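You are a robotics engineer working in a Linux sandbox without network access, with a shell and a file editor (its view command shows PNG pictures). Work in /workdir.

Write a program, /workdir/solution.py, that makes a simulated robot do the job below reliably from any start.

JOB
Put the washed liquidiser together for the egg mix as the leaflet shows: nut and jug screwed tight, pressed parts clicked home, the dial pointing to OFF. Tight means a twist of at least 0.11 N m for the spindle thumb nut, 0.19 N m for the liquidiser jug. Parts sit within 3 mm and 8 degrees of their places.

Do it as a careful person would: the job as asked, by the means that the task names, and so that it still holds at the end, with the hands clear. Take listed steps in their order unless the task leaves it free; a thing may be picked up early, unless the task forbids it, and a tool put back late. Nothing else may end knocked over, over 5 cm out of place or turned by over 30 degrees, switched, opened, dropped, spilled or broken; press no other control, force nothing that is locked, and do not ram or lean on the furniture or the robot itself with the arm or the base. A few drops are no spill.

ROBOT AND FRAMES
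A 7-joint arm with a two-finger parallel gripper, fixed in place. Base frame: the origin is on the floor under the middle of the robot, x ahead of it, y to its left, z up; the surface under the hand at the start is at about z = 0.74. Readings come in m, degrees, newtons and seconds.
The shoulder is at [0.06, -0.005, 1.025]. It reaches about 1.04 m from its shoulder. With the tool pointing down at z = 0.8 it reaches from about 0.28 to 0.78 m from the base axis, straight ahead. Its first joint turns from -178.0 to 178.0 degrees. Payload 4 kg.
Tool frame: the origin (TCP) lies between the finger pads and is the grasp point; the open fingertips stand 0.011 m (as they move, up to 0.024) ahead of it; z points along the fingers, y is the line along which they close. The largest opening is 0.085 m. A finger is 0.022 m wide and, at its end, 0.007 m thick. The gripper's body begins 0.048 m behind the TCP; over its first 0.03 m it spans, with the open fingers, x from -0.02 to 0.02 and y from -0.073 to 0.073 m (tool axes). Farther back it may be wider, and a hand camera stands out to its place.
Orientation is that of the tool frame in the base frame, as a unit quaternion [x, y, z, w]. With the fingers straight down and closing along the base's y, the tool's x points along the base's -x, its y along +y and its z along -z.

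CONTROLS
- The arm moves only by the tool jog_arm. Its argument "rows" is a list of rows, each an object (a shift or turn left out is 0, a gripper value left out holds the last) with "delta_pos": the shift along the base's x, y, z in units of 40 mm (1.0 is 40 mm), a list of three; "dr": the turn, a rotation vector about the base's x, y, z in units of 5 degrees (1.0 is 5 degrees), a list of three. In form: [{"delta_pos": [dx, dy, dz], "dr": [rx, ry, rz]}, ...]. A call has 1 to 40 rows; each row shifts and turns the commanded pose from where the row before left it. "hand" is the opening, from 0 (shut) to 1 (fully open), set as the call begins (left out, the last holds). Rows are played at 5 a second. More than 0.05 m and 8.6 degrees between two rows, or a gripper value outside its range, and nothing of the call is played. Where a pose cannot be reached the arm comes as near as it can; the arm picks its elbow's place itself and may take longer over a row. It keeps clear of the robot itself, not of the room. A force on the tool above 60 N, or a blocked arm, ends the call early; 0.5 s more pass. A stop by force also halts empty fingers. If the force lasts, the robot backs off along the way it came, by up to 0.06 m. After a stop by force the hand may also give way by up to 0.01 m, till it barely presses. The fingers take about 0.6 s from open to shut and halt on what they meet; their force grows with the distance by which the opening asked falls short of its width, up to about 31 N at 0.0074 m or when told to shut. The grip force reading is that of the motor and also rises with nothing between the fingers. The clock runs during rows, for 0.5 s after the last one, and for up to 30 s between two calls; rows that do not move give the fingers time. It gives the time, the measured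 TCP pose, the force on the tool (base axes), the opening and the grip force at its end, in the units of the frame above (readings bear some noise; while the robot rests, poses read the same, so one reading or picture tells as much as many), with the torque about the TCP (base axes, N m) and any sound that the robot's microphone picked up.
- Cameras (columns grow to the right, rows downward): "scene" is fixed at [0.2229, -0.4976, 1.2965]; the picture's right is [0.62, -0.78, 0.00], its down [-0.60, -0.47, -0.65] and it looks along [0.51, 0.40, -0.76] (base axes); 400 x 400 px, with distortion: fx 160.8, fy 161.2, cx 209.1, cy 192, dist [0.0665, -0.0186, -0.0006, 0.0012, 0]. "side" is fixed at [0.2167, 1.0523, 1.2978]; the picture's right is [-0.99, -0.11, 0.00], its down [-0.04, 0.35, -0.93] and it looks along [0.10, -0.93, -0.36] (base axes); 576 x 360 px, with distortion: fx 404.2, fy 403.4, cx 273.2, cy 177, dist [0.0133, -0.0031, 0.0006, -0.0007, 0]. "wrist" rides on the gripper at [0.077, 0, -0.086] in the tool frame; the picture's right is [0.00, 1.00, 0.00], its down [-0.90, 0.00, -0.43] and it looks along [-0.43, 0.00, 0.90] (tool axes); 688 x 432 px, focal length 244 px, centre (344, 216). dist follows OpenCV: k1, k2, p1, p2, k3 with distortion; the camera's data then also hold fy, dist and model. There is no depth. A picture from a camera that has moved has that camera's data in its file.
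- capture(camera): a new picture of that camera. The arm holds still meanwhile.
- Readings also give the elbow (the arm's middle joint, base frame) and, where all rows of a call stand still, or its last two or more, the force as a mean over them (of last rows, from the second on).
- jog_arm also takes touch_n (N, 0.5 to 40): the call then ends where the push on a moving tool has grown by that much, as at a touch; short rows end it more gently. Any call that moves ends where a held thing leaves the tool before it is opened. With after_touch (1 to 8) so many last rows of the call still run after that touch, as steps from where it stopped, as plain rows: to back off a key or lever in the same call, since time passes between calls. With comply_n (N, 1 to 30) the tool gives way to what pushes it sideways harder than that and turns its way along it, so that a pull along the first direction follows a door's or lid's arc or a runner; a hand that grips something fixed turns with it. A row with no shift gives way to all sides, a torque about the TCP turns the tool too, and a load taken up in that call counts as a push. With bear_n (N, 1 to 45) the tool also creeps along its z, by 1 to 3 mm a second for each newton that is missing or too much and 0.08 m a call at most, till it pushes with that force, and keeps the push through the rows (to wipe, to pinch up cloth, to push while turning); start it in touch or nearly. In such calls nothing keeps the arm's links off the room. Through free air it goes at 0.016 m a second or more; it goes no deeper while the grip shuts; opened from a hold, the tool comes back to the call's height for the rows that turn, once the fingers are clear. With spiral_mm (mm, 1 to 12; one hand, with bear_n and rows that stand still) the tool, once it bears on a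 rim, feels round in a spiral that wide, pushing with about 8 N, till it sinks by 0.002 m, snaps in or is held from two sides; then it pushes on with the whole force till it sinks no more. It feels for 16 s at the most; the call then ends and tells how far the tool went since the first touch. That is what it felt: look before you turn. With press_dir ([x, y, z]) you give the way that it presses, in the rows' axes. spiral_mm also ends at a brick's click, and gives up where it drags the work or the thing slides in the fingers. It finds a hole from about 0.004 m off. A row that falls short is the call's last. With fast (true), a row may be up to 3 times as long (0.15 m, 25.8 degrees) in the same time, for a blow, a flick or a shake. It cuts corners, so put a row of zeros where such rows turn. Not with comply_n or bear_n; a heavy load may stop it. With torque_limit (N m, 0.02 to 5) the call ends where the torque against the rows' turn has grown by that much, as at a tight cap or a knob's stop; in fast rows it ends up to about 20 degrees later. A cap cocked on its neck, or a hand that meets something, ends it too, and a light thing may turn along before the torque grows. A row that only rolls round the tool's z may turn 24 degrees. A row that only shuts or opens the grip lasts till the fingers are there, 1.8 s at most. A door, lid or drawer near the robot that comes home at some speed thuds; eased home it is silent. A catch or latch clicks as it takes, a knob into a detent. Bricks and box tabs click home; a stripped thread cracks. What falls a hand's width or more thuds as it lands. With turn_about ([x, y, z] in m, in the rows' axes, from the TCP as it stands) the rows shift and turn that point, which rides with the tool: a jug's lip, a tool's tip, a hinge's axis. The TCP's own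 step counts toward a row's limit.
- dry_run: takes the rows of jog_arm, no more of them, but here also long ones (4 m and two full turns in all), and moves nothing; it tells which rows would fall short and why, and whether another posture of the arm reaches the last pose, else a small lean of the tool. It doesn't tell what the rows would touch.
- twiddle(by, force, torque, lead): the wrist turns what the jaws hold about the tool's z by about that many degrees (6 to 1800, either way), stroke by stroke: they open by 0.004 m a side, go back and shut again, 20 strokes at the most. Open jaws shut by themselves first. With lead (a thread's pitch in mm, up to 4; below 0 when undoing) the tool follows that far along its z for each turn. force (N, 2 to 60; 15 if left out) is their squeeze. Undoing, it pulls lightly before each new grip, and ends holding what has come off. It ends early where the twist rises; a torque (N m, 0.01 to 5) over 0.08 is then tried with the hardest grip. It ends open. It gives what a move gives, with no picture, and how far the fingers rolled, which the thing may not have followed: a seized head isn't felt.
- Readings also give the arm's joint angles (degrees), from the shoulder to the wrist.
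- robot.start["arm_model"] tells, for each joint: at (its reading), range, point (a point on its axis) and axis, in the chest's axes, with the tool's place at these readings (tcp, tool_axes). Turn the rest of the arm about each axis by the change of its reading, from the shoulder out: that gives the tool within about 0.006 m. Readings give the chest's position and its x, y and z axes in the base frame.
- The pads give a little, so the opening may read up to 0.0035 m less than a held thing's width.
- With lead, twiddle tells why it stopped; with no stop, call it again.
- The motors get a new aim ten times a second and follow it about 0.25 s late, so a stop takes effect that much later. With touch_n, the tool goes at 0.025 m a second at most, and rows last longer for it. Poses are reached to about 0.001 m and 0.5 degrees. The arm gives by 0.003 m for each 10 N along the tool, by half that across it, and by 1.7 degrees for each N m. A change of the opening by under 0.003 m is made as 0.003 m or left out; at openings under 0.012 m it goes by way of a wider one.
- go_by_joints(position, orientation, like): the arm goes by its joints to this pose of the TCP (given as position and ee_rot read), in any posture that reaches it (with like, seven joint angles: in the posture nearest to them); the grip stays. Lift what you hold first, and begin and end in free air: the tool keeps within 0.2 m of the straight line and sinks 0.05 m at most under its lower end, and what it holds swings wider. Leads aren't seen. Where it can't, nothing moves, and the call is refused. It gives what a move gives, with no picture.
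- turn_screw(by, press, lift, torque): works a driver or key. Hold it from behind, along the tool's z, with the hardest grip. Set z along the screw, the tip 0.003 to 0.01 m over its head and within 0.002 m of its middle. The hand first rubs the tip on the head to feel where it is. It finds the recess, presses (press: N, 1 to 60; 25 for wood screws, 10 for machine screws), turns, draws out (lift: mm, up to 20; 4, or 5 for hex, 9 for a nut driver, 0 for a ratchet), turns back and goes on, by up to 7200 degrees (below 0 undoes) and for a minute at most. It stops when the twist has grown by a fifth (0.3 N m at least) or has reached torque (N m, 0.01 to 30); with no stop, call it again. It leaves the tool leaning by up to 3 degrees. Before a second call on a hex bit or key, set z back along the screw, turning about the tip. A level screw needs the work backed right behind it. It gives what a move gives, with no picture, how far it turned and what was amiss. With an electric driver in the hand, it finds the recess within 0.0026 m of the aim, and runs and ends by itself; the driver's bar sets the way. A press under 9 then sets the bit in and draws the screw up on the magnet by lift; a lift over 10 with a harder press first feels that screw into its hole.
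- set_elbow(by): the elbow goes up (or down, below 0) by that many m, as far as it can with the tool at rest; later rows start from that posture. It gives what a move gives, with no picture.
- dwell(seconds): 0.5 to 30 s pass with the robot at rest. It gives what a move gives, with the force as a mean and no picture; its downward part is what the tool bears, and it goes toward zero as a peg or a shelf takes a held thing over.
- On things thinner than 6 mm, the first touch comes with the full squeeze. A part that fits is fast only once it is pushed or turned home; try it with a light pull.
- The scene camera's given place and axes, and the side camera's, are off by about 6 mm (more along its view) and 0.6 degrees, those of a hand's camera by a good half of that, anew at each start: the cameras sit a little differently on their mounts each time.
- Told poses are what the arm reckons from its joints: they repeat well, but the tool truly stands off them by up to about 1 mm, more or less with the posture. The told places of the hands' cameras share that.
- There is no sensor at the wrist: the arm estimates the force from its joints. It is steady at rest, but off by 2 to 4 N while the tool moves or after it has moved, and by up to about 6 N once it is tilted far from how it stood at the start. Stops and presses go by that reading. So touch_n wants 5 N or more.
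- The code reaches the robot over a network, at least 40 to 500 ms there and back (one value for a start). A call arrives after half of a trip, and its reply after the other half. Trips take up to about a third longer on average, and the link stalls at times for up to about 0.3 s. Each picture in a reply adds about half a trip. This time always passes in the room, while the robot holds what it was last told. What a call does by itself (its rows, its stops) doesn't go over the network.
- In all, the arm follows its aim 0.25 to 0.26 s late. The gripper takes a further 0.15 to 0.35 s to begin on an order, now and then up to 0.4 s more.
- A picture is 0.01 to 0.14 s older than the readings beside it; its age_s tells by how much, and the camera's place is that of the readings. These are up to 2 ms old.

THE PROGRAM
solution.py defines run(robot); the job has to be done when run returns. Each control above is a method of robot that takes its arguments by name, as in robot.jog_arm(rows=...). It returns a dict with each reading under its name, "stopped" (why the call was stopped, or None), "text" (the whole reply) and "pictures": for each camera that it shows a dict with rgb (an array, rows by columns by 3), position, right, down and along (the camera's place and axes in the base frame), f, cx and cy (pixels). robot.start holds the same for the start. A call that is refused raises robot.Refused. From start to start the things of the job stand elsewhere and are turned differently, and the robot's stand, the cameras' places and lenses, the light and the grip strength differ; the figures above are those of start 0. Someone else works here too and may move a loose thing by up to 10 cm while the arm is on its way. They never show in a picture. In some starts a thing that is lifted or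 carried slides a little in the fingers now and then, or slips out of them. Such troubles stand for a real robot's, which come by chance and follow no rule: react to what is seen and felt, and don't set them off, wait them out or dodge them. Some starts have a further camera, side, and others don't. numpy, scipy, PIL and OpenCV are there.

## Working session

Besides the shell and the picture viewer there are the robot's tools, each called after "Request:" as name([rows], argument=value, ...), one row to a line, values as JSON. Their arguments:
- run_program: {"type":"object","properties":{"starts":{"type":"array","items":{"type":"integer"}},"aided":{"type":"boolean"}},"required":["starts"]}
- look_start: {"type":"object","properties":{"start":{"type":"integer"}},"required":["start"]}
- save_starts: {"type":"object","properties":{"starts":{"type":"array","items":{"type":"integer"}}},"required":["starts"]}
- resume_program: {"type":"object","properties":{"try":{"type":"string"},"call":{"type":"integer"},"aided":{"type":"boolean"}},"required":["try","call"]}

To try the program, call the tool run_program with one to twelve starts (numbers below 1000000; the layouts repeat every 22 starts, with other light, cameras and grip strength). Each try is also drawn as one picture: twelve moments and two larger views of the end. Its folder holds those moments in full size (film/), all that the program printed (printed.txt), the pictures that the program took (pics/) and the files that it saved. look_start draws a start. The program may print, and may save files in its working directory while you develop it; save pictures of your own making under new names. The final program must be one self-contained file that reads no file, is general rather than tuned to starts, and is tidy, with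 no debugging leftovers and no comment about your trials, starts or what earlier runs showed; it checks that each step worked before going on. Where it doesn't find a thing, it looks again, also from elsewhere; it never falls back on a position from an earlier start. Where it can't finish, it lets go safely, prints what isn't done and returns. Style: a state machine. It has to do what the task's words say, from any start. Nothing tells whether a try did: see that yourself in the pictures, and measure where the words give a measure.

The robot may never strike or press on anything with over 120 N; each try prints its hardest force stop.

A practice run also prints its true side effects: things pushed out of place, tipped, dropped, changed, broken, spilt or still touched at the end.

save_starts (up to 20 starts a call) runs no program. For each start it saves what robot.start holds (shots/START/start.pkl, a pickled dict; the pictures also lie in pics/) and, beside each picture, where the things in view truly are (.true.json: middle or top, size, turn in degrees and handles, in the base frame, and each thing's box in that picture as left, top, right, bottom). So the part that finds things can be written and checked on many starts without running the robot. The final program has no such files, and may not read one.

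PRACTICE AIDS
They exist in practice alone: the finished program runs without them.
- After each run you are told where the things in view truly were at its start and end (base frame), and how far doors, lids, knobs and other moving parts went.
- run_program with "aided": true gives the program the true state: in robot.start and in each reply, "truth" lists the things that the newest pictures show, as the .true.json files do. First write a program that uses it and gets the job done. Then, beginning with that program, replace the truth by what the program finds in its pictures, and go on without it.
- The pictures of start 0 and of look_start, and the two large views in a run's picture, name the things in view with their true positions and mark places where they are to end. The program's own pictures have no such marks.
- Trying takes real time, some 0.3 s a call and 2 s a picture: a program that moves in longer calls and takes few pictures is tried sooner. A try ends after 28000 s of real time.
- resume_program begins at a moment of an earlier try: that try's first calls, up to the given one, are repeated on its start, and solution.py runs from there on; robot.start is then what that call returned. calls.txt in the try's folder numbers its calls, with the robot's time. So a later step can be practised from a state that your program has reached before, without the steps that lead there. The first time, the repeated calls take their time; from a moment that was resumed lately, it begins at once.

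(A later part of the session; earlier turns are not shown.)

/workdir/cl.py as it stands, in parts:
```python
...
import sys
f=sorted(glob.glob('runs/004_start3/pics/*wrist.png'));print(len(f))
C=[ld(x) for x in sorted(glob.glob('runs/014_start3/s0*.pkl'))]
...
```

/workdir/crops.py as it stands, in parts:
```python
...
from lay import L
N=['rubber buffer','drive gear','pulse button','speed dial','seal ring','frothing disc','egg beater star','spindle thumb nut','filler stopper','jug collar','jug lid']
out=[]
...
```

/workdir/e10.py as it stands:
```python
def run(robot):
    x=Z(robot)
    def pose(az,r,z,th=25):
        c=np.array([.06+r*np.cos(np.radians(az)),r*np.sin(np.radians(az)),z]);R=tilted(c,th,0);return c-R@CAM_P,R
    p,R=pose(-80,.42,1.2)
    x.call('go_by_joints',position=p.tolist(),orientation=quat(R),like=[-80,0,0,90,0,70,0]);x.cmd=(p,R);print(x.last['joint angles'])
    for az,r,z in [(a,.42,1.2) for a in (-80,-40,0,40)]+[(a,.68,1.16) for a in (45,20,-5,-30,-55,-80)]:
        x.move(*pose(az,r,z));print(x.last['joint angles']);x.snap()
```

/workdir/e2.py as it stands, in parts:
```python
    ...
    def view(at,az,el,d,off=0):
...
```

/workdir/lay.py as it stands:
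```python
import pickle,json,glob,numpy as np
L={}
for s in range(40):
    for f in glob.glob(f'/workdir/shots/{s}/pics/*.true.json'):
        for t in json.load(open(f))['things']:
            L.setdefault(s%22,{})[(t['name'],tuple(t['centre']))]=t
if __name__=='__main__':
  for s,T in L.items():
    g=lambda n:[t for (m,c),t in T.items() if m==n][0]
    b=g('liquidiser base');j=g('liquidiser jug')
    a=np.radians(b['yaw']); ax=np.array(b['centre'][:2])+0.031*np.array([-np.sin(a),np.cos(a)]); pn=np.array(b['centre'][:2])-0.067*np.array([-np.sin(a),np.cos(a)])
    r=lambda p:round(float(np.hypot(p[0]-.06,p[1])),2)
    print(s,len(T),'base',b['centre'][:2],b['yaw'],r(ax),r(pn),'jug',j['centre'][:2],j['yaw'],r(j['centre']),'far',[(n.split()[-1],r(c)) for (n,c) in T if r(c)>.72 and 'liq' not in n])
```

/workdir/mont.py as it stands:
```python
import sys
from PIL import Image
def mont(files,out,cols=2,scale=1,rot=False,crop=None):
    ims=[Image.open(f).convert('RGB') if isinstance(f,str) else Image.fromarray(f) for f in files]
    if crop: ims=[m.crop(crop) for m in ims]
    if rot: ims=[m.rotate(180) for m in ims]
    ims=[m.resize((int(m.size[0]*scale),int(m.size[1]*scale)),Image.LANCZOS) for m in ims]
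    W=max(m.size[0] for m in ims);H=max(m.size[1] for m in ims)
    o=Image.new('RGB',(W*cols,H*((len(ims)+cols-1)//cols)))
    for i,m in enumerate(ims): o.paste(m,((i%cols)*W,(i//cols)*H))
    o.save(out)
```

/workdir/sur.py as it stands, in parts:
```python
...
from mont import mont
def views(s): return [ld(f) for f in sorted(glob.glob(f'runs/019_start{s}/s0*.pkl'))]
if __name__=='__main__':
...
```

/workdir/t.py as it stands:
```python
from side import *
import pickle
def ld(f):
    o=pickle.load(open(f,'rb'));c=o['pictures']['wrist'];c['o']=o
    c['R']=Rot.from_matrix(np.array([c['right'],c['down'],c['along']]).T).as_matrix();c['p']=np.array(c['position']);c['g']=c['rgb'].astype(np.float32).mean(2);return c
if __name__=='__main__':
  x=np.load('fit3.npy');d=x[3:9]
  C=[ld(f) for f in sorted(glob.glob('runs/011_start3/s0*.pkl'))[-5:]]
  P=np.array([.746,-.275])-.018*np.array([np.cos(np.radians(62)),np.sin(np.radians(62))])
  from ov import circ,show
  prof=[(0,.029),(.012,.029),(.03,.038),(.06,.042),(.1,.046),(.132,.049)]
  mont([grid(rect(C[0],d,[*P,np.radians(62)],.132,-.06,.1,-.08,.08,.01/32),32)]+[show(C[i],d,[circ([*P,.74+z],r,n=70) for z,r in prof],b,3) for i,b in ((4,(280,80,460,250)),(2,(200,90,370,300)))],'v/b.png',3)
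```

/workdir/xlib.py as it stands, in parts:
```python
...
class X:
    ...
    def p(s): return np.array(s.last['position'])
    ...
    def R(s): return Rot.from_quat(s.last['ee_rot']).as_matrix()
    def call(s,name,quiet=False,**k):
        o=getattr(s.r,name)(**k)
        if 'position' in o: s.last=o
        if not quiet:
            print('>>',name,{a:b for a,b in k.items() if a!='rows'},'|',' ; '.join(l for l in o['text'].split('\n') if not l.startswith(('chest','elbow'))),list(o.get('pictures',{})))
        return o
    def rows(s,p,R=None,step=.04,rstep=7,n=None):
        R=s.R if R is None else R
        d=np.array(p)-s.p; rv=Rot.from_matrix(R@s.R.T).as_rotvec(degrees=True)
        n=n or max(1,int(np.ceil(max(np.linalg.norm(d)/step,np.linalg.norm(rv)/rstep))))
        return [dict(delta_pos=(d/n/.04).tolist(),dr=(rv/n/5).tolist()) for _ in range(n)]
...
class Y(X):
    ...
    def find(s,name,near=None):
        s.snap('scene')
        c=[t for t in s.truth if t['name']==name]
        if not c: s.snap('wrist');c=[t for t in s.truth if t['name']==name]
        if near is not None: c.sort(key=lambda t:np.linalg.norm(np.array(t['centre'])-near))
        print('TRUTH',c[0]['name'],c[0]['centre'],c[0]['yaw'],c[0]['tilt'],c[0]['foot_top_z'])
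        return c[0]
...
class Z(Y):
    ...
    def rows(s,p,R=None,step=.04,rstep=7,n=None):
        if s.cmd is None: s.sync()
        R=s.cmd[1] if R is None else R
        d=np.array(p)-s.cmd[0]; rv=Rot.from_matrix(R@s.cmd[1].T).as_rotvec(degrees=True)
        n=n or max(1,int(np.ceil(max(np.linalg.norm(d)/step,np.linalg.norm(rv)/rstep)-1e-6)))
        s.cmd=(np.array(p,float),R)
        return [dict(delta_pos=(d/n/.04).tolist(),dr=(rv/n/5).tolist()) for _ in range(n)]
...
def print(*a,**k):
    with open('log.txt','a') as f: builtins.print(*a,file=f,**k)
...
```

View /workdir/v/a.png

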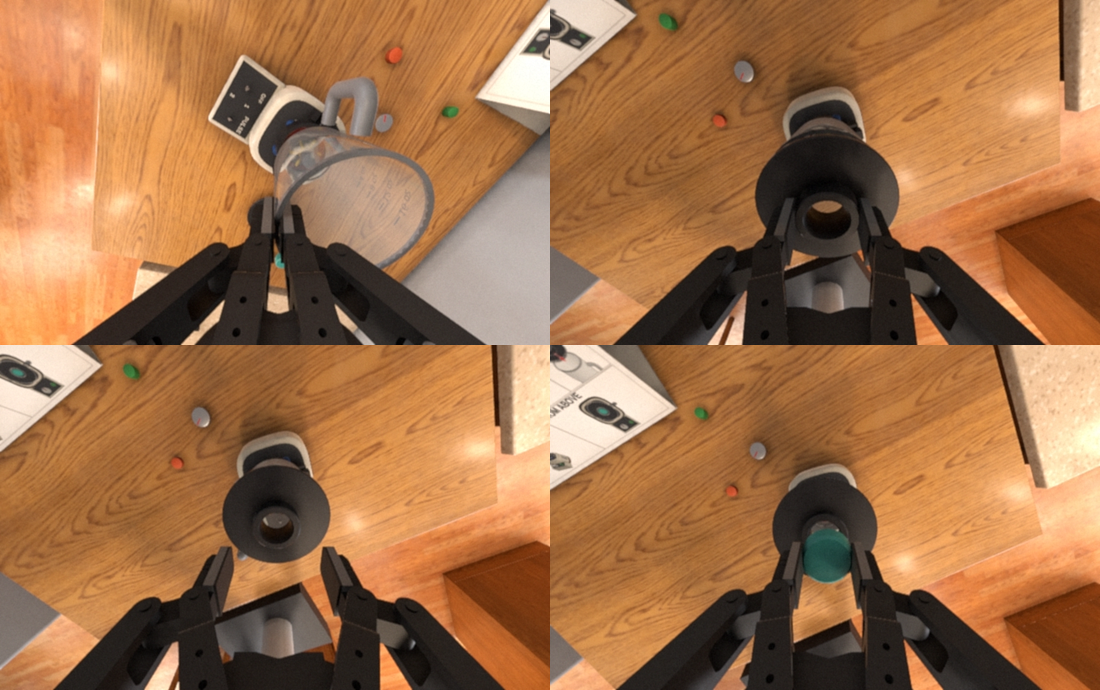

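```bash
mkdir -p /workdir/src && cd /workdir
cat > src/1_model.py <<'EOF'
"""Puts the liquidiser together in the order of its leaflet.

The wrist camera finds the parts and is calibrated on the liquidiser's base. A state machine
then takes the parts one by one, lines each up with its seat, fastens it and checks the result.
Lengths are in metres and angles in degrees.
"""
from dataclasses import dataclass
from functools import cached_property
from itertools import product

import cv2
import numpy as np
from scipy import ndimage
from scipy.optimize import least_squares
from scipy.spatial.transform import Rotation

MM = 0.001
X, Y, Z = np.eye(3)
FLAT = X + Y


# ---------------------------------------------------------------------------- geometry

def sin(angle):
    return np.sin(np.radians(angle))


def cos(angle):
    return np.cos(np.radians(angle))


def wrap(angle, period=360):
    return (angle + period / 2) % period - period / 2


def bearing(vector):
    return np.degrees(np.arctan2(vector[..., 1], vector[..., 0]))


def span(vector):
    """Length in plan view."""
    return np.hypot(vector[..., 0], vector[..., 1])


def turn(axis, angle):
    return Rotation.from_rotvec(np.radians(angle) * axis).as_matrix()


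def rotation_vector(matrix):
    return Rotation.from_matrix(matrix).as_rotvec(degrees=True)


def circle(radius, height=0.0, count=48):
    angles = np.arange(count) * 360 / count
    return np.c_[radius * cos(angles), radius * sin(angles), np.full(count, height)]


def corners(box):
    return np.array(list(product(*box)))


class Pose:
    """A position p with the axes R; `@` applies it to another pose or to points."""

    def __init__(self, p, R=np.eye(3)):
        self.p, self.R = np.asarray(p, float), R

    def __matmul__(self, other):
        if isinstance(other, Pose):
            return Pose(self.p + self.R @ other.p, self.R @ other.R)
        return self.p + np.asarray(other) @ self.R.T

    def inverse(self):
        return Pose(-self.p @ self.R, self.R.T)

    def moved(self, shift):
        return Pose(self.p + shift, self.R)

    def turned(self, angle, axis=Z):
        return Pose(self.p, turn(axis, angle) @ self.R)

    @property
    def yaw(self):
        return bearing(self.R[:, 0])


# ---------------------------------------------------------------------------- the liquidiser

@dataclass(frozen=True, eq=False)
class Kind:
    """A kind of part. Its frame lies in the middle of its foot."""
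    name: str
    paint: str
    shape: tuple             # coaxial drums: inner radius, outer radius, bottom, top (mm)
    width: float = 0.0       # of the part where it is gripped
    grip_height: float = 0.0  # of the fingertips over its foot
    fastening: str = 'rest'
    travel: float = 0.0      # from the first touch down to its seat
    period: int = 0          # the turn after which it looks the same; 0 if it is round
    count: int = 1

    @cached_property
    def drums(self):
        return np.array(self.shape) * MM

    @property
    def radius(self):
        return self.drums[:, 1].max()

    @property
    def height(self):
        return self.drums[:, 3].max()


BUTTON = Kind('pulse button', 'green', ((0, 10, 0, 15),), 0.020, 0.004, 'press', 0.0012)
DIAL = Kind('speed dial', 'grey', ((0, 16, 0, 18),), 0.032, 0.005, 'press', 0.0012, period=360)
BUFFER = Kind('rubber buffer', 'blue', ((0, 6.5, 0, 13),), 0.013, 0.003, 'press', 0.0012, count=4)
GEAR = Kind('drive gear', 'red', ((0, 11, 0, 12),), 0.022, 0.003, 'press', 0.0012)
COLLAR = Kind('jug collar', 'grey', ((31, 36, 0, 22), (0, 31, 1, 5), (0, 22, 5, 7), (0, 3.5, 7, 50)),
              0.072, 0.006, period=180)
RING = Kind('seal ring', 'red', ((22, 29, 0, 8),), 0.007, 0.0025)
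DISC = Kind('frothing disc', 'grey', ((8, 20, 0, 3), (3.7, 8, 0, 13)), 0.016, 0.0055)
STAR = Kind('egg beater star', 'yellow', ((3.7, 8, 0, 13),), 0.016, 0.008, period=60)
NUT = Kind('spindle thumb nut', 'grey', ((0, 10, 0, 17),), 0.020, 0.005, 'screw', 0.006)
JUG = Kind('liquidiser jug', 'clear', ((26, 29, 0, 12), (34, 37, 29, 30), (46, 49, 130, 132)),
           0.004, 0.107, 'screw', 0.0045, period=360)
LID = Kind('jug lid', 'grey', ((40, 45, 0, 8), (13, 51, 8, 12), (14, 20.5, 12, 28)),
           0.042, 0.015, 'press', 0.0012)
STOPPER = Kind('filler stopper', 'teal', ((0, 12.5, 0, 9), (0, 17, 9, 25)),
               0.034, 0.012, 'press', 0.0012)
BASE = Kind('liquidiser base', 'cream', ((0, 75, 0, 85),), period=360)
PARTS = (BUTTON, DIAL, BUFFER, GEAR, COLLAR, RING, DISC, STAR, NUT, JUG, LID, STOPPER)

# What stands out from the drums, as boxes (x, y and z range in mm), repeated every period.
LUGS = {COLLAR: ((36, 54), (-7, 7), (6, 14)),
        STAR: ((8, 20), (-1.5, 1.5), (0, 6)),
        JUG: ((45, 85), (-5, 5), (45, 122))}

# The base's frame lies on the table under the middle of its deck, with the panel towards -y.
DECK, PANEL = 0.0853, 0.044
BASE_BLOCKS = (((-66, 66), (-66, 66), 85.3, 35), ((-54, 54), (-129, -60), 44, 5),
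               ((38, 50), (-12, 12), 116, 0), ((-50, -38), (-12, 12), 116, 0))  # x, y, top, rounding


@dataclass(frozen=True, eq=False)
class Step:
    """A part and its seat in the base's frame. The dial's x axis is its red mark."""
    kind: Kind
    seat: tuple
    yaw: float = 0.0


STEPS = (Step(BUTTON, (0.031, -0.099, PANEL)),
         Step(DIAL, (-0.019, -0.099, PANEL), yaw=90),
         *(Step(BUFFER, (x, y, DECK)) for x, y in product((-0.023, 0.023), repeat=2)),
         Step(GEAR, (0, 0, DECK)),
         Step(COLLAR, (0, 0, 0.0983)),
         Step(RING, (0, 0, 0.1033)),
         Step(DISC, (0, 0, 0.1103)),
         Step(STAR, (0, 0, 0.1233)),
         Step(NUT, (0, 0, 0.1363)),
         Step(JUG, (0, 0, 0.1118)),
         Step(LID, (0, 0, 0.236)),
         Step(STOPPER, (0, 0, 0.255)))


def lug_poses(kind):
    return [Pose(0 * Z, turn(Z, a)) for a in range(0, 360, kind.period)] if kind in LUGS else []


def hull_points(kind):
    """Points whose convex hull encloses the part."""
    rims = [circle(outer, z, 24) for _, outer, *ends in kind.drums for z in ends]
    return np.vstack(rims + [pose @ (corners(LUGS[kind]) * MM) for pose in lug_poses(kind)])


def line(start, end, count):
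    """Points along a straight edge, and its direction at each."""
    start, end = np.array(start), np.array(end)
    along = np.linspace(0.08, 0.92, count)[:, None]
    return start + along * (end - start), np.tile((end - start) / np.linalg.norm(end - start), (count, 1))


def loop(points):
    """A closed edge, and its direction at each point."""
    directions = np.roll(points, -1, 0) - np.roll(points, 1, 0)
    return points, directions / np.linalg.norm(directions, axis=1, keepdims=True)


def edges_of(kind, eye):
    """The part's edges that can be seen from eye, in its own frame: points and directions."""
    if kind is BASE:
        rays = circle(1, 0, 96)
        deck = 0.0517 * rays / np.linalg.norm(rays, 3.35, axis=1, keepdims=True) + DECK * Z
        panel = [(x, y, PANEL) for x, y in ((-0.0466, -0.068), (-0.0466, -0.1216),
                                            (0.0466, -0.1216), (0.0466, -0.068))]
        edges = [loop(deck)] + [line(a, b, 16) for a, b in zip(panel, panel[1:])]
        solids = [(0, 0.066, 0, DECK - 5 * MM)]
    else:
        solids = kind.drums[-1:] if kind is JUG else kind.drums
        edges = [loop(circle(r, z, int(16 + 1500 * r)))
                 for drum in solids for r in drum[:2] if r for z in drum[2:]]
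        if kind in (COLLAR, STAR):
            (near, far), sides, (_, top) = np.array(LUGS[kind]) * MM
            edges += [line(pose @ (near, y, top), pose @ (far, y, top), kind.period // 15)
                      for pose in lug_poses(kind) for y in sides]
    points, directions = map(np.vstack, zip(*edges))
    sight = eye - points
    sight /= np.linalg.norm(sight, axis=1, keepdims=True)
    probes = points + np.geomspace(0.5 * MM, 0.1, 24)[:, None, None] * sight
    r, z = span(probes), probes[..., 2]
    hidden = np.any([(r > a) & (r < b) & (z > low) & (z < high) for a, b, low, high in solids], (0, 1))
    return points[~hidden], directions[~hidden]


# ---------------------------------------------------------------------------- the gripper

def tip_ahead(opening):
    """How far the fingertips stand ahead of the TCP; they swing on links."""
    return np.sqrt(0.05715 ** 2 - (opening / 2 - 0.0052) ** 2) - 0.0327


def finger_boxes(opening):
    """Boxes round both fingers and their links, in the tool frame."""
    tip, gap = tip_ahead(opening), opening / 2
    sections = ((11, 7, 0, 6), (11, 10, 6, 18), (11, 13, 18, 38), (14, 26, 38, 55), (20, 42, 55, 72))
    return [((-x * MM, x * MM), (side * gap, side * min(gap + thick * MM, 0.073)),
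             (tip - rear * MM, tip - front * MM))
            for x, thick, front, rear in sections for side in (-1, 1)
            ] + [((-0.02, 0.02), (-0.073, 0.073), (-0.078, -0.048))]

EOF
cat > src/2_vision.py <<'EOF'

# ---------------------------------------------------------------------------- vision

# Hues as (log red/green, log blue/green), counted from the hue of the table's wood.
PAINTS = {'wood': (0, 0), 'grey': (-0.34, 0.56), 'blue': (-0.7, 1.0), 'teal': (-1.1, 0.5),
          'green': (-0.95, -0.08), 'yellow': (-0.25, -0.5), 'red': (0.45, 0.15)}


def hue_of(rgb):
    logs = np.log(rgb + 4)
    return logs[..., [0, 2]] - logs[..., [1]]


def sample(image, pixels, outside=0.0):
    """The image's values at these pixels, interpolated."""
    flat = np.clip(pixels, -9, 9999).reshape(-1, pixels.shape[-2], 2).astype(np.float32)
    values = cv2.remap(image, flat, None, cv2.INTER_LINEAR, borderValue=outside)
    return values.reshape(pixels.shape[:-1] + image.shape[2:])


def hull(pixels):
    return cv2.convexHull(pixels.astype(np.float32))[:, 0]


def centroid(polygon):
    moments = cv2.moments(polygon)
    return np.array([moments['m10'], moments['m01']]) / max(moments['m00'], 1e-6)


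def overlap(first, second):
    """Intersection over union of two convex polygons."""
    shared = cv2.intersectConvexConvex(first, second)[0]
    return shared / (cv2.contourArea(first) + cv2.contourArea(second) - shared)


@dataclass
class Optics:
    """What all views share and the program refines as it goes."""
    wood: np.ndarray = None          # the table's colour
    table: float = 0.74              # the table's height
    error: Pose = Pose(0 * Z)        # the camera's true pose in its told one


@dataclass(eq=False)
class Sighting:
    kind: Kind
    pose: Pose
    score: float


class View:
    """A picture of the wrist camera."""

    def __init__(self, picture, opening, optics):
        self.rgb = cv2.GaussianBlur(np.asarray(picture['rgb'], np.float32), (0, 0), 0.7)
        axes = np.array([picture[name] for name in ('right', 'down', 'along')]).T
        self.told = Pose(picture['position'], Rotation.from_matrix(axes).as_matrix())
        self.focal, self.middle = picture['f'], np.array([picture['cx'], picture['cy']]) - 0.5
        self.opening, self.optics = opening, optics

    @property
    def camera(self):
        return self.told @ self.optics.error

    def project(self, points):
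        seen = self.camera.inverse() @ points
        return self.middle + self.focal * seen[..., :2] / np.maximum(seen[..., 2:], MM)

    def on_level(self, pixel, height):
        camera = self.camera
        ray = camera.R @ np.r_[(pixel - self.middle) / self.focal, 1]
        return camera.p + ray * (height - camera.p[2]) / min(ray[2], -0.01)

    def slant(self, point):
        """The angle from the vertical under which a point is seen."""
        sight = self.camera.p - point
        return np.degrees(np.arctan2(span(sight), sight[..., 2]))

    def unhidden(self, margin):
        """1 where the gripper, grown by a margin in pixels, is out of the way."""
        mask = np.ones(self.rgb.shape[:2], np.float32)
        tool = self.told @ CAMERA_MOUNT.inverse()
        for box in finger_boxes(self.opening):
            cv2.fillConvexPoly(mask, hull(self.project(tool @ corners(box))).astype(np.int32), 0)
        return cv2.erode(mask, np.ones((2 * margin + 1,) * 2), borderValue=0)

    @cached_property
    def hue(self):
        return hue_of(self.rgb) - hue_of(self.optics.wood)

    @cached_property
    def paints(self):
        """For each paint, the pixels that come nearest to it."""
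        nearest = np.argmin([((self.hue - hue) ** 2).sum(2) for hue in np.float32(list(PAINTS.values()))], 0)
        return {paint: nearest == index for index, paint in enumerate(PAINTS)}

    @cached_property
    def gradients(self):
        """Of brightness and of two colour differences, along the columns and along the rows."""
        white = self.optics.wood[1] * np.exp(np.insert(hue_of(self.optics.wood) + PAINTS['grey'], 1, 0))
        mix = np.array([[0.2, 0.4, 0.4], [1, -1, 0], [-0.5, -0.5, 1]]) / white
        image = (self.rgb @ mix.T).astype(np.float32)
        clear = self.unhidden(3)[..., None]
        return [clear * cv2.Scharr(image, -1, *order, scale=1 / 32) for order in ((1, 0), (0, 1))]

    def edges(self, kind, pose):
        """A part's visible edge points in the room, and their normals in the picture."""
        points, directions = edges_of(kind, pose.inverse() @ self.camera.p)
        along = self.project(pose @ (points + 0.1 * MM * directions)) - self.project(pose @ points)
        return pose @ points, along[:, ::-1] * (-1, 1) / (span(along)[:, None] + 1e-9)

    def contrast(self, kind, pixels, normals):
        """How clearly an edge with these normals shows at these pixels."""
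        by_column, by_row = (sample(gradient, pixels) for gradient in self.gradients)
        across = by_column * normals[:, :1] + by_row * normals[:, 1:]
        along = by_row * normals[:, :1] - by_column * normals[:, 1:]
        if kind is BASE:  # black inside, cream outside
            across, along = np.maximum(across[..., :1], 0), along[..., :1]
        return np.sqrt(np.linalg.norm(across, axis=-1) + 0.01) - np.sqrt(np.linalg.norm(along, axis=-1) + 0.01)

    def align(self, kind, pose, reach, swing=0.0, axes=np.eye(3)):
        """Shifts a pose by up to reach along two axes, and turns it by up to swing, till the
        part's edges lie on those of the picture."""
        reach = np.broadcast_to(reach, 2)
        step = np.linalg.norm(pose @ (kind.height * Z) - self.camera.p) / self.focal
        for _ in range(3):
            points, normals = self.edges(kind, pose)
            angle_step = np.degrees(step / span(points - pose.p).max())
            ranges = [np.linspace(-r, r, 2 * int(np.ceil(r / s)) + 1)
                      for r, s in zip((*reach, swing), (step, step, angle_step))]
            shifts = corners(ranges[:2]) @ axes.T[:2]
            scores = np.array([
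                self.contrast(kind, self.project((points - pose.p) @ turn(Z, angle).T + pose.p
                                                 + shifts[:, None]), normals).mean(1)
                for angle in ranges[2]])
            best_angle, best_shift = np.unravel_index(scores.argmax(), scores.shape)
            pose = pose.moved(shifts[best_shift]).turned(ranges[2][best_angle])
            reach, swing, step = np.minimum(reach, step), min(swing, angle_step), step / 3
        return Sighting(kind, pose, scores.max())

    def blobs(self, paint):
        """Convex outlines of the whole patches of a paint, each with the share of wood round it."""
        clear = self.unhidden(10) > 0
        labels, _ = ndimage.label(self.paints[paint] & clear, np.ones((3, 3)))
        for index, box in enumerate(ndimage.find_objects(labels), 1):
            window = tuple(slice(max(side.start - 6, 0), side.stop + 6) for side in box)
            patch = labels[window] == index
            if not 14 <= patch.sum() <= 30000:
                continue
            distance = ndimage.distance_transform_edt(~patch)
            if clear[window][distance < 2].all():
                pixels = np.argwhere(patch)[:, ::-1] + (window[1].start, window[0].start)
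                outline = hull(np.vstack([hull(pixels) + 0.5 * side for side in circle(1, 0, 4)[:, :2]]))
                yield outline, self.paints['wood'][window][(distance > 3) & (distance < 6)].mean()

    def cover(self, kind, outline, pose):
        """Slides a pose on its level till the part covers an outline, and rates the match."""
        points, height = hull_points(kind), (pose @ (kind.height / 2 * Z))[2]
        for _ in range(3):
            drawn = hull(self.project(pose @ points))
            pose = pose.moved(self.on_level(centroid(outline), height) - self.on_level(centroid(drawn), height))
        return Sighting(kind, pose, overlap(outline, hull(self.project(pose @ points))))

    def find_painted(self):
        """The opaque parts that stand on the table."""
        for paint in list(PAINTS)[1:]:
            for outline, wood in self.blobs(paint):
                foot = self.on_level(centroid(outline), self.optics.table)
                if wood < 0.55 or self.slant(foot) > 50:
                    continue
                plan = np.array([self.on_level(pixel, self.optics.table) for pixel in outline]) - foot
                guess = Pose(foot).turned(bearing(plan[span(plan).argmax()]))
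                best = max((self.cover(kind, outline, guess) for kind in PARTS if kind.paint == paint),
                           key=lambda sighting: sighting.score)
                if best.score > (0.65 if paint == 'grey' else 0.3):
                    yield best

    def ring_peaks(self, image, height, inner, outer):
        """The places on a level where the image is highest on one ring against another ring."""
        cell = 2 * MM
        offsets = np.arange(-0.36, 0.36, cell)
        grid = np.stack(np.meshgrid(offsets, offsets, [height]), -1)[:, :, 0] + self.camera.p * FLAT
        pixels = self.project(grid)
        seen = sample(self.unhidden(10), pixels)
        plan = sample(image.astype(np.float32), pixels) * seen
        reach = np.arange(-34, 35) * cell
        spots = np.stack(np.meshgrid(reach, reach), -1)
        quarters = []
        for quarter in range(4):
            means = []
            for low, high in (inner, outer):
                kernel = (span(spots) >= low) & (span(spots) <= high) & (bearing(spots) // 90 % 4 == quarter)
                share = cv2.filter2D(seen, -1, kernel / kernel.sum())
                means.append(np.where(share > 0.4, cv2.filter2D(plan, -1, kernel / kernel.sum())
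                                      / np.maximum(share, 0.4), np.nan))
            quarters.append(np.nan_to_num(means[0] - means[1]))
        response = np.min(quarters, 0) + 0.3 * np.mean(quarters, 0)
        peaks = (response == ndimage.maximum_filter(response, 31)) & (np.min(quarters, 0) > 0.1)
        return grid[peaks][np.argsort(-response[peaks])[:2]] * FLAT + self.optics.table * Z

    @cached_property
    def greyness(self):
        grey = np.float32(PAINTS['grey'])
        return np.clip(self.hue @ grey / (grey @ grey), 0, 1).astype(np.float32)

    def find_jug(self):
        """The jug is clear but for its grey rim and handle."""
        rim = self.optics.table + JUG.height
        for foot in self.ring_peaks(self.greyness, rim, (0.046, 0.049), (0.038, 0.043)):
            sighting = self.align(JUG, Pose(foot), 4 * MM)
            if sighting.score > 0.03:
                sighting.pose = self.pointing(JUG, sighting.pose)
                yield sighting

    def find_base(self):
        """The base has a black deck and a black panel in a cream body."""
        darkness = -np.log(self.rgb[..., 2] + 4)
        for foot in self.ring_peaks(darkness, self.optics.table + DECK, (0.03, 0.048), (0.058, 0.064)):
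            poses = [Pose(foot).turned(yaw) for yaw in range(0, 360, 4)]
            panel = corners((np.linspace(-0.04, 0.04, 7), (-0.085, -0.1, -0.115), (PANEL,)))
            points = self.project(np.array([pose @ panel for pose in poses]))
            black = self.greyness * np.clip(darkness + np.log(self.optics.wood[0]), 0, 1) * self.unhidden(10)
            fit = ndimage.gaussian_filter1d(sample(black.astype(np.float32), points).mean(1), 1.5, mode='wrap')
            sighting = self.align(BASE, poses[fit.argmax()], 10 * MM, 10)
            if sighting.score > 0.03:
                yield sighting

    def pointing(self, kind, pose):
        """Turns a pose so that its x axis runs along the dial's mark or the jug's handle."""
        if kind is DIAL:
            image, spoke, aside = self.hue[..., 0], line((0.005, 0, 0.018), (0.015, 0, 0.018), 10)[0], 0.003
        else:
            image, spoke, aside = self.greyness, line((0.052, 0, 0.115), (0.082, 0, 0.115), 10)[0], 0.009
        probes = np.array([pose.turned(angle) @ [spoke, spoke + aside * Y, spoke - aside * Y]
                           for angle in range(360)])
        on, left, right = sample(np.ascontiguousarray(image, np.float32), self.project(probes)).mean(2).T
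        return pose.turned(ndimage.gaussian_filter1d(2 * on - left - right, 2, mode='wrap').argmax())

    def find_all(self):
        return [*self.find_painted(), *self.find_jug(), *self.find_base()]

EOF
cat >> src/1_model.py <<'EOF'

CAMERA_MOUNT = Pose((0.077, 0, -0.087), turn(Y, -25.48) @ turn(Z, 90))
EOF
cat > tv.py <<'EOF'
import glob,pickle,time,sys
exec(open('src/1_model.py').read()+open('src/2_vision.py').read())
from lay import L
from mont import mont
np.set_printoptions(suppress=True,precision=3,linewidth=200)
KIND={k.name:k for k in PARTS+(BASE,)}
def true_pose(t):
    k=KIND[t['name']];p=Pose([*t['centre'][:2],t['foot_top_z'][0]]).turned(t['yaw'])
    if k is BASE: p=p@Pose(.031*Y)
    if k is JUG: p=p@Pose(-.018*X)
    if k is DIAL: p=p.turned(90)
    return p
def load(s):
    O=[pickle.load(open(f,'rb')) for f in sorted(glob.glob(f'runs/019_start{s}/s0*.pkl'))]
    op=Optics();V=[View(o['pictures']['wrist'],.085,op) for o in O]
    px=np.vstack([v.rgb[60:230:4,170:520:4].reshape(-1,3) for v in V[:4]]);h=hue_of(px)
    op.wood=np.median(px[(h[:,0]>.15)&(h[:,1]<-.3)],0)
    T={(t['name'],tuple(t['centre'])):t for o in O for t in o['truth'] if t['name'] in KIND}
    return V,[(KIND[t['name']],true_pose(t)) for t in T.values()]
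if __name__=='__main__':
  good={};bad={}
  for s in range(12):
    V,T=load(s);t0=time.time();n=np.zeros(len(T),int)
    for i,v in enumerate(V):
        for g in v.find_all():
            d=[span(p.p-g.pose.p) if k is g.kind else 9 for k,p in T];j=np.argmin(d)
            if d[j]<.015: n[j]+=1;good.setdefault(g.kind.name,[]).append((g.score,d[j]*1000,abs(wrap(g.pose.yaw-T[j][1].yaw,g.kind.period or 1))))
            else:
                d=[span(p.p-g.pose.p) for k,p in T];j=np.argmin(d);bad.setdefault(g.kind.name,[]).append((s,i,round(float(g.score),2),T[j][0].name.split()[-1] if d[j]<.03 else ''))
    print(s,len(T),V[0].optics.wood.round(),round(time.time()-t0,1),[(k.name,int(m)) for (k,p),m in zip(T,n) if m<2])
  for k,a in good.items(): print(k,len(a),np.percentile(a,[0,10,50,90,100],axis=0).T.round(2).tolist());print('   bad',len(bad.get(k,[])),sorted(bad.get(k,[]),key=lambda b:-b[2])[:7])
EOF
python tv.py
```

```text
0 16 [136.  92.  53.] 17.7 [('seal ring', 1)]
1 16 [170. 114.  61.] 17.0 [('seal ring', 1), ('rubber buffer', 1), ('rubber buffer', 1)]
2 16 [131.  87.  47.] 17.2 []
3 16 [162. 103.  54.] 17.3 [('frothing disc', 1), ('liquidiser jug', 1), ('rubber buffer', 1)]
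4 16 [139.  89.  47.] 17.6 [('egg beater star', 1), ('liquidiser jug', 0)]
5 16 [138.  94.  50.] 17.6 [('drive gear', 1), ('filler stopper', 1), ('rubber buffer', 1), ('pulse button', 1), ('rubber buffer', 1)]
6 16 [119.  75.  41.] 17.8 [('seal ring', 1), ('liquidiser jug', 1), ('speed dial', 1), ('rubber buffer', 1)]
7 16 [170. 100.  49.] 18.0 [('frothing disc', 1), ('liquidiser jug', 1)]
8 16 [144.  94.  45.] 17.2 [('jug collar', 1), ('spindle thumb nut', 1), ('rubber buffer', 1), ('rubber buffer', 1)]
9 16 [166. 109.  61.] 17.3 [('rubber buffer', 1), ('rubber buffer', 1), ('liquidiser jug', 0), ('jug lid', 0), ('speed dial', 1)]
10 16 [133.  91.  49.] 17.0 []
11 16 [165. 112.  64.] 17.7 [('seal ring', 1), ('liquidiser jug', 0)]
jug lid 38 [[0.87, 0.9, 0.94, 0.97, 0.98], [1.01, 1.81, 3.72, 9.5, 13.4], [0.01, 0.13, 0.32, 0.44, 0.48]]
   bad 1 [(9, 3, 0.85, '')]
speed dial 29 [[0.7, 0.72, 0.84, 0.94, 0.96], [1.13, 1.43, 5.13, 7.73, 10.28], [1.93, 20.29, 54.4, 129.02, 138.73]]
   bad 25 [(4, 2, 0.9, 'stopper'), (7, 1, 0.9, 'stopper'), (11, 1, 0.9, 'stopper'), (4, 0, 0.87, 'stopper'), (9, 2, 0.86, 'stopper'), (10, 5, 0.85, ''), (1, 5, 0.84, 'stopper')]
frothing disc 43 [[0.83, 0.88, 0.95, 0.97, 0.97], [0.41, 2.04, 3.71, 8.25, 10.9], [0.0, 0.02, 0.26, 0.47, 0.49]]
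   bad 53 [(1, 6, 0.97, 'stopper'), (9, 1, 0.97, 'stopper'), (8, 2, 0.96, 'stopper'), (4, 7, 0.95, 'stopper'), (5, 2, 0.95, 'stopper'), (10, 0, 0.95, 'stopper'), (2, 6, 0.94, 'stopper')]
jug collar 46 [[0.84, 0.88, 0.92, 0.96, 0.97], [1.33, 2.0, 5.06, 9.13, 10.83], [0.29, 0.6, 3.39, 5.78, 8.88]]
   bad 15 [(0, 9, 0.88, ''), (3, 9, 0.88, ''), (5, 9, 0.86, ''), (0, 8, 0.84, ''), (0, 9, 0.84, ''), (3, 8, 0.84, ''), (5, 0, 0.81, '')]
pulse button 44 [[0.5, 0.64, 0.76, 0.85, 0.91], [0.74, 1.84, 3.58, 8.18, 13.43], [0.0, 0.04, 0.26, 0.47, 0.5]]
   bad 0 []
egg beater star 51 [[0.42, 0.69, 0.84, 0.91, 0.95], [0.36, 1.69, 4.08, 9.4, 11.27], [0.04, 1.78, 5.28, 11.33, 16.28]]
   bad 26 [(9, 3, 0.62, ''), (9, 3, 0.5, ''), (10, 4, 0.5, ''), (7, 2, 0.49, ''), (7, 3, 0.47, ''), (10, 4, 0.47, ''), (7, 4, 0.46, '')]
liquidiser base 29 [[0.06, 0.38, 0.44, 0.49, 0.51], [1.26, 1.67, 3.51, 8.22, 9.94], [0.0, 0.02, 0.21, 0.58, 176.62]]
   bad 57 [(7, 9, 0.09, ''), (11, 9, 0.08, ''), (4, 1, 0.07, ''), (7, 7, 0.07, ''), (7, 8, 0.07, ''), (9, 2, 0.07, ''), (9, 6, 0.07, '')]
spindle thumb nut 44 [[0.81, 0.85, 0.89, 0.93, 0.94], [0.42, 1.56, 4.44, 8.66, 14.64], [0.0, 0.03, 0.23, 0.48, 0.49]]
   bad 38 [(3, 9, 0.87, ''), (0, 5, 0.84, 'buffer'), (6, 9, 0.8, ''), (5, 1, 0.79, ''), (7, 2, 0.79, ''), (3, 9, 0.77, ''), (3, 2, 0.75, 'buffer')]
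rubber buffer 154 [[0.31, 0.41, 0.54, 0.64, 0.7], [0.32, 1.58, 4.25, 8.97, 13.67], [0.01, 0.05, 0.24, 0.45, 0.5]]
   bad 2 [(4, 1, 0.54, 'buffer'), (7, 2, 0.53, 'buffer')]
drive gear 46 [[0.77, 0.79, 0.87, 0.91, 0.93], [1.19, 2.02, 3.81, 8.04, 13.48], [0.03, 0.07, 0.31, 0.46, 0.5]]
   bad 0 []
seal ring 32 [[0.88, 0.91, 0.94, 0.96, 0.97], [0.35, 1.92, 4.65, 9.59, 13.74], [0.04, 0.11, 0.29, 0.46, 0.5]]
   bad 0 []
filler stopper 41 [[0.7, 0.75, 0.8, 0.85, 0.88], [0.22, 1.44, 4.43, 9.48, 13.07], [0.01, 0.08, 0.31, 0.42, 0.48]]
   bad 0 []
liquidiser jug 17 [[0.18, 0.18, 0.2, 0.22, 0.22], [0.39, 1.42, 2.12, 5.61, 8.02], [0.0, 0.0, 2.0, 3.0, 5.0]]
   bad 30 [(4, 4, 0.08, ''), (2, 5, 0.06, ''), (4, 3, 0.06, ''), (2, 1, 0.05, ''), (4, 2, 0.05, ''), (4, 4, 0.05, ''), (4, 5, 0.05, '')]
```

```bash
cd /workdir && cat > dv.py <<'EOF'
from tv import *
COL=dict(wood=(150,100,50),grey=(200,200,200),blue=(0,0,255),teal=(0,200,200),green=(0,255,0),yellow=(255,255,0),red=(255,0,0))
def labels(v):
    I=np.zeros(v.rgb.shape,np.uint8)
    for k,m in v.paints.items(): I[m]=COL[k]
    return (I*(.4+.6*v.unhidden(10))[...,None]).astype(np.uint8)
def masked(v,m=3):
    I=v.rgb.copy();I[...,1]+=60*(1-v.unhidden(m));return I.clip(0,255).astype(np.uint8)
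if __name__=='__main__':
    out=[]
    for s,i in ((5,2),(4,7)):
        v=load(s)[0][i];out+=[masked(v),labels(v)]
    mont(out,'v/a.png',2,.8)
EOF
python dv.py
```

```text
(no output)
```

View /workdir/v/a.png

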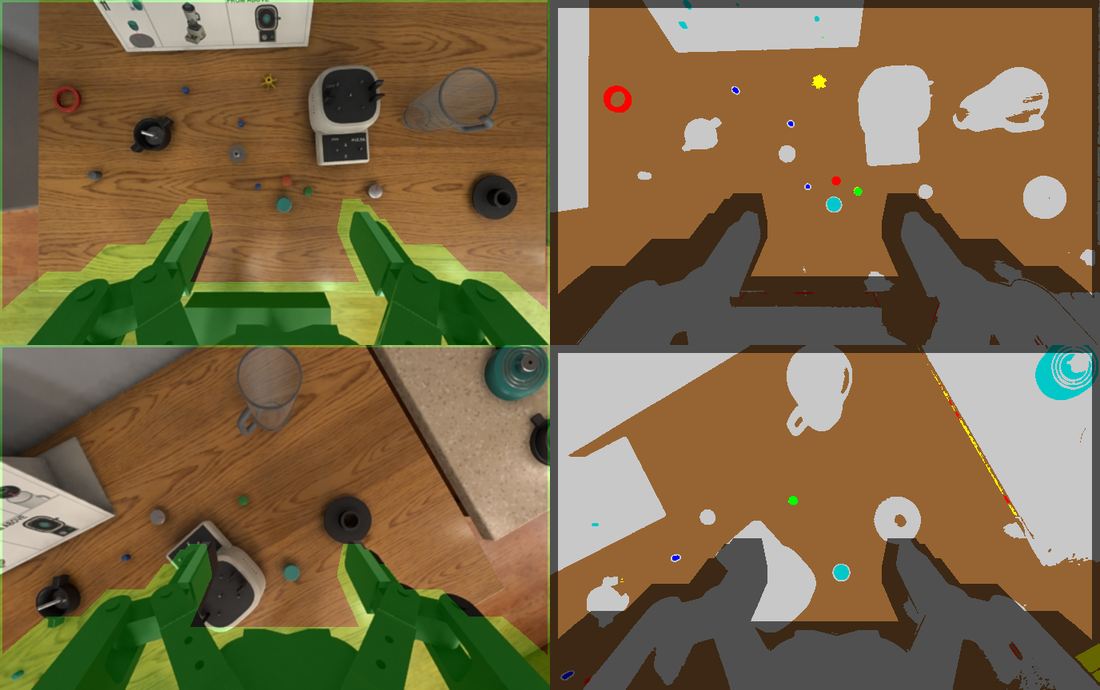

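```bash
cd /workdir && cat runs/0*/log.txt runs/0*/printed.txt 2>/dev/null | grep -o -E "(stopped[^'\"]*|heard[^'\"]*|out of reach[^'\"]*)" | sed -E 's/[0-9.]+/N/g' | sort | uniq -c | sort -rn | cut -c1-260 | head -14
python - <<'EOF'
from t import *
from mont import mont
from lay import L
x=np.load('fit3.npy');d=x[3:9]
C=[load(f) for f in sorted(glob.glob('runs/004_start3/pics/*wrist.png'))]
exec(open('src/1_model.py').read()+open('src/2_vision.py').read())
from tv import true_pose,KIND
op=Optics(np.array([150,95,50.]),.74,Pose(d[:3],Rotation.from_rotvec(d[3:]).as_matrix()))
V=[View(c,.085,op) for c in C];out=[]
for k in (DISC,STAR,COLLAR,LID,STOPPER,DIAL):
    t=[t for (n,c),t in L[3].items() if n==k.name][0];p=Pose([*t['centre'][:2],.74]).turned(t['yaw'])
    vs=[v for v in V if sample(v.unhidden(3),v.project(p.p[None]))[0]>.5]
    vs.sort(key=lambda v:np.linalg.norm(v.camera.p-p.p)/(.3+sin(v.slant(p.p))))
    for v in vs[:2]:
        s=v.align(k,p,.003,20 if k in LUGS else 0);print(k.name,(s.pose.p-p.p).round(4),round(wrap(s.pose.yaw-p.yaw),1),round(s.score,2),round(v.slant(p.p)))
        u=v.project(v.edges(k,s.pose)[0]);c=(u.min(0)+u.max(0))/2;n=int(np.ptp(u,axis=0).max()*1.25);z=280/n
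        I=cv2.warpAffine(v.rgb,np.array([[z,0,140-z*c[0]],[0,z,140-z*c[1]]]),(280,280),flags=cv2.INTER_CUBIC);I=(255*(I.clip(0,255)/255)**.6).astype(np.uint8)
        for q in (u-c)*z+140: cv2.circle(I,tuple(q.round().astype(int)),1,(0,255,0),-1)
        out.append(I)
mont(out,'v/a.png',4)
EOF
```

```text
     25 stopped in row N: the force on the tool changed by as much as was asked; the commanded pose now lies on the row
      9 stopped in row N: the torque grew by the amount asked; the commanded pose is now the measured one
      7 stopped: the twist at the wrist rose to the torque asked for
      7 out of reach, approached as far as the arm can: row N (row N: joint N, N at its end (N is at the shoulder); short by N m and N degrees)
      7 heard: snap
      4 stopped
      3 out of reach, approached as far as the arm can: row N (row N: joint N at its end (N is at the shoulder); short by N m and N degrees)
      2 stopped in row N: it sank and bears again, or is held from two sides; the commanded pose is now the measured one
      1 stopped in row N: the held thing left the tool; the commanded pose is now the measured one
      1 out of reach, approached as far as the arm can: row N (row N: joint N at its end (N is at the shoulder); short by N m and N degrees) ; joints allow a turn about the tool
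frothing disc [-0.001 -0.001  0.   ] 0.0 0.2 45
frothing disc [-0.001 -0.002  0.   ] 0.0 0.23 63
egg beater star [-0.001 -0.001  0.   ] 1.0 0.12 35
egg beater star [-0.001 -0.001  0.   ] 0.2 0.25 10
jug collar [-0.002 -0.001  0.   ] 7.2 0.1 52
jug collar [-0. -0.  0.] 1.2 0.13 42
jug lid [-0.    -0.001  0.   ] 0.0 0.16 43
jug lid [ 0.    -0.002  0.   ] 0.0 0.12 43
filler stopper [-0.001  0.001  0.   ] 0.0 0.24 43
filler stopper [-0.001  0.002  0.   ] 0.0 0.21 54
speed dial [-0.001 -0.     0.   ] 0.0 0.23 44
speed dial [-0.001 -0.001  0.   ] 0.0 0.16 62
```

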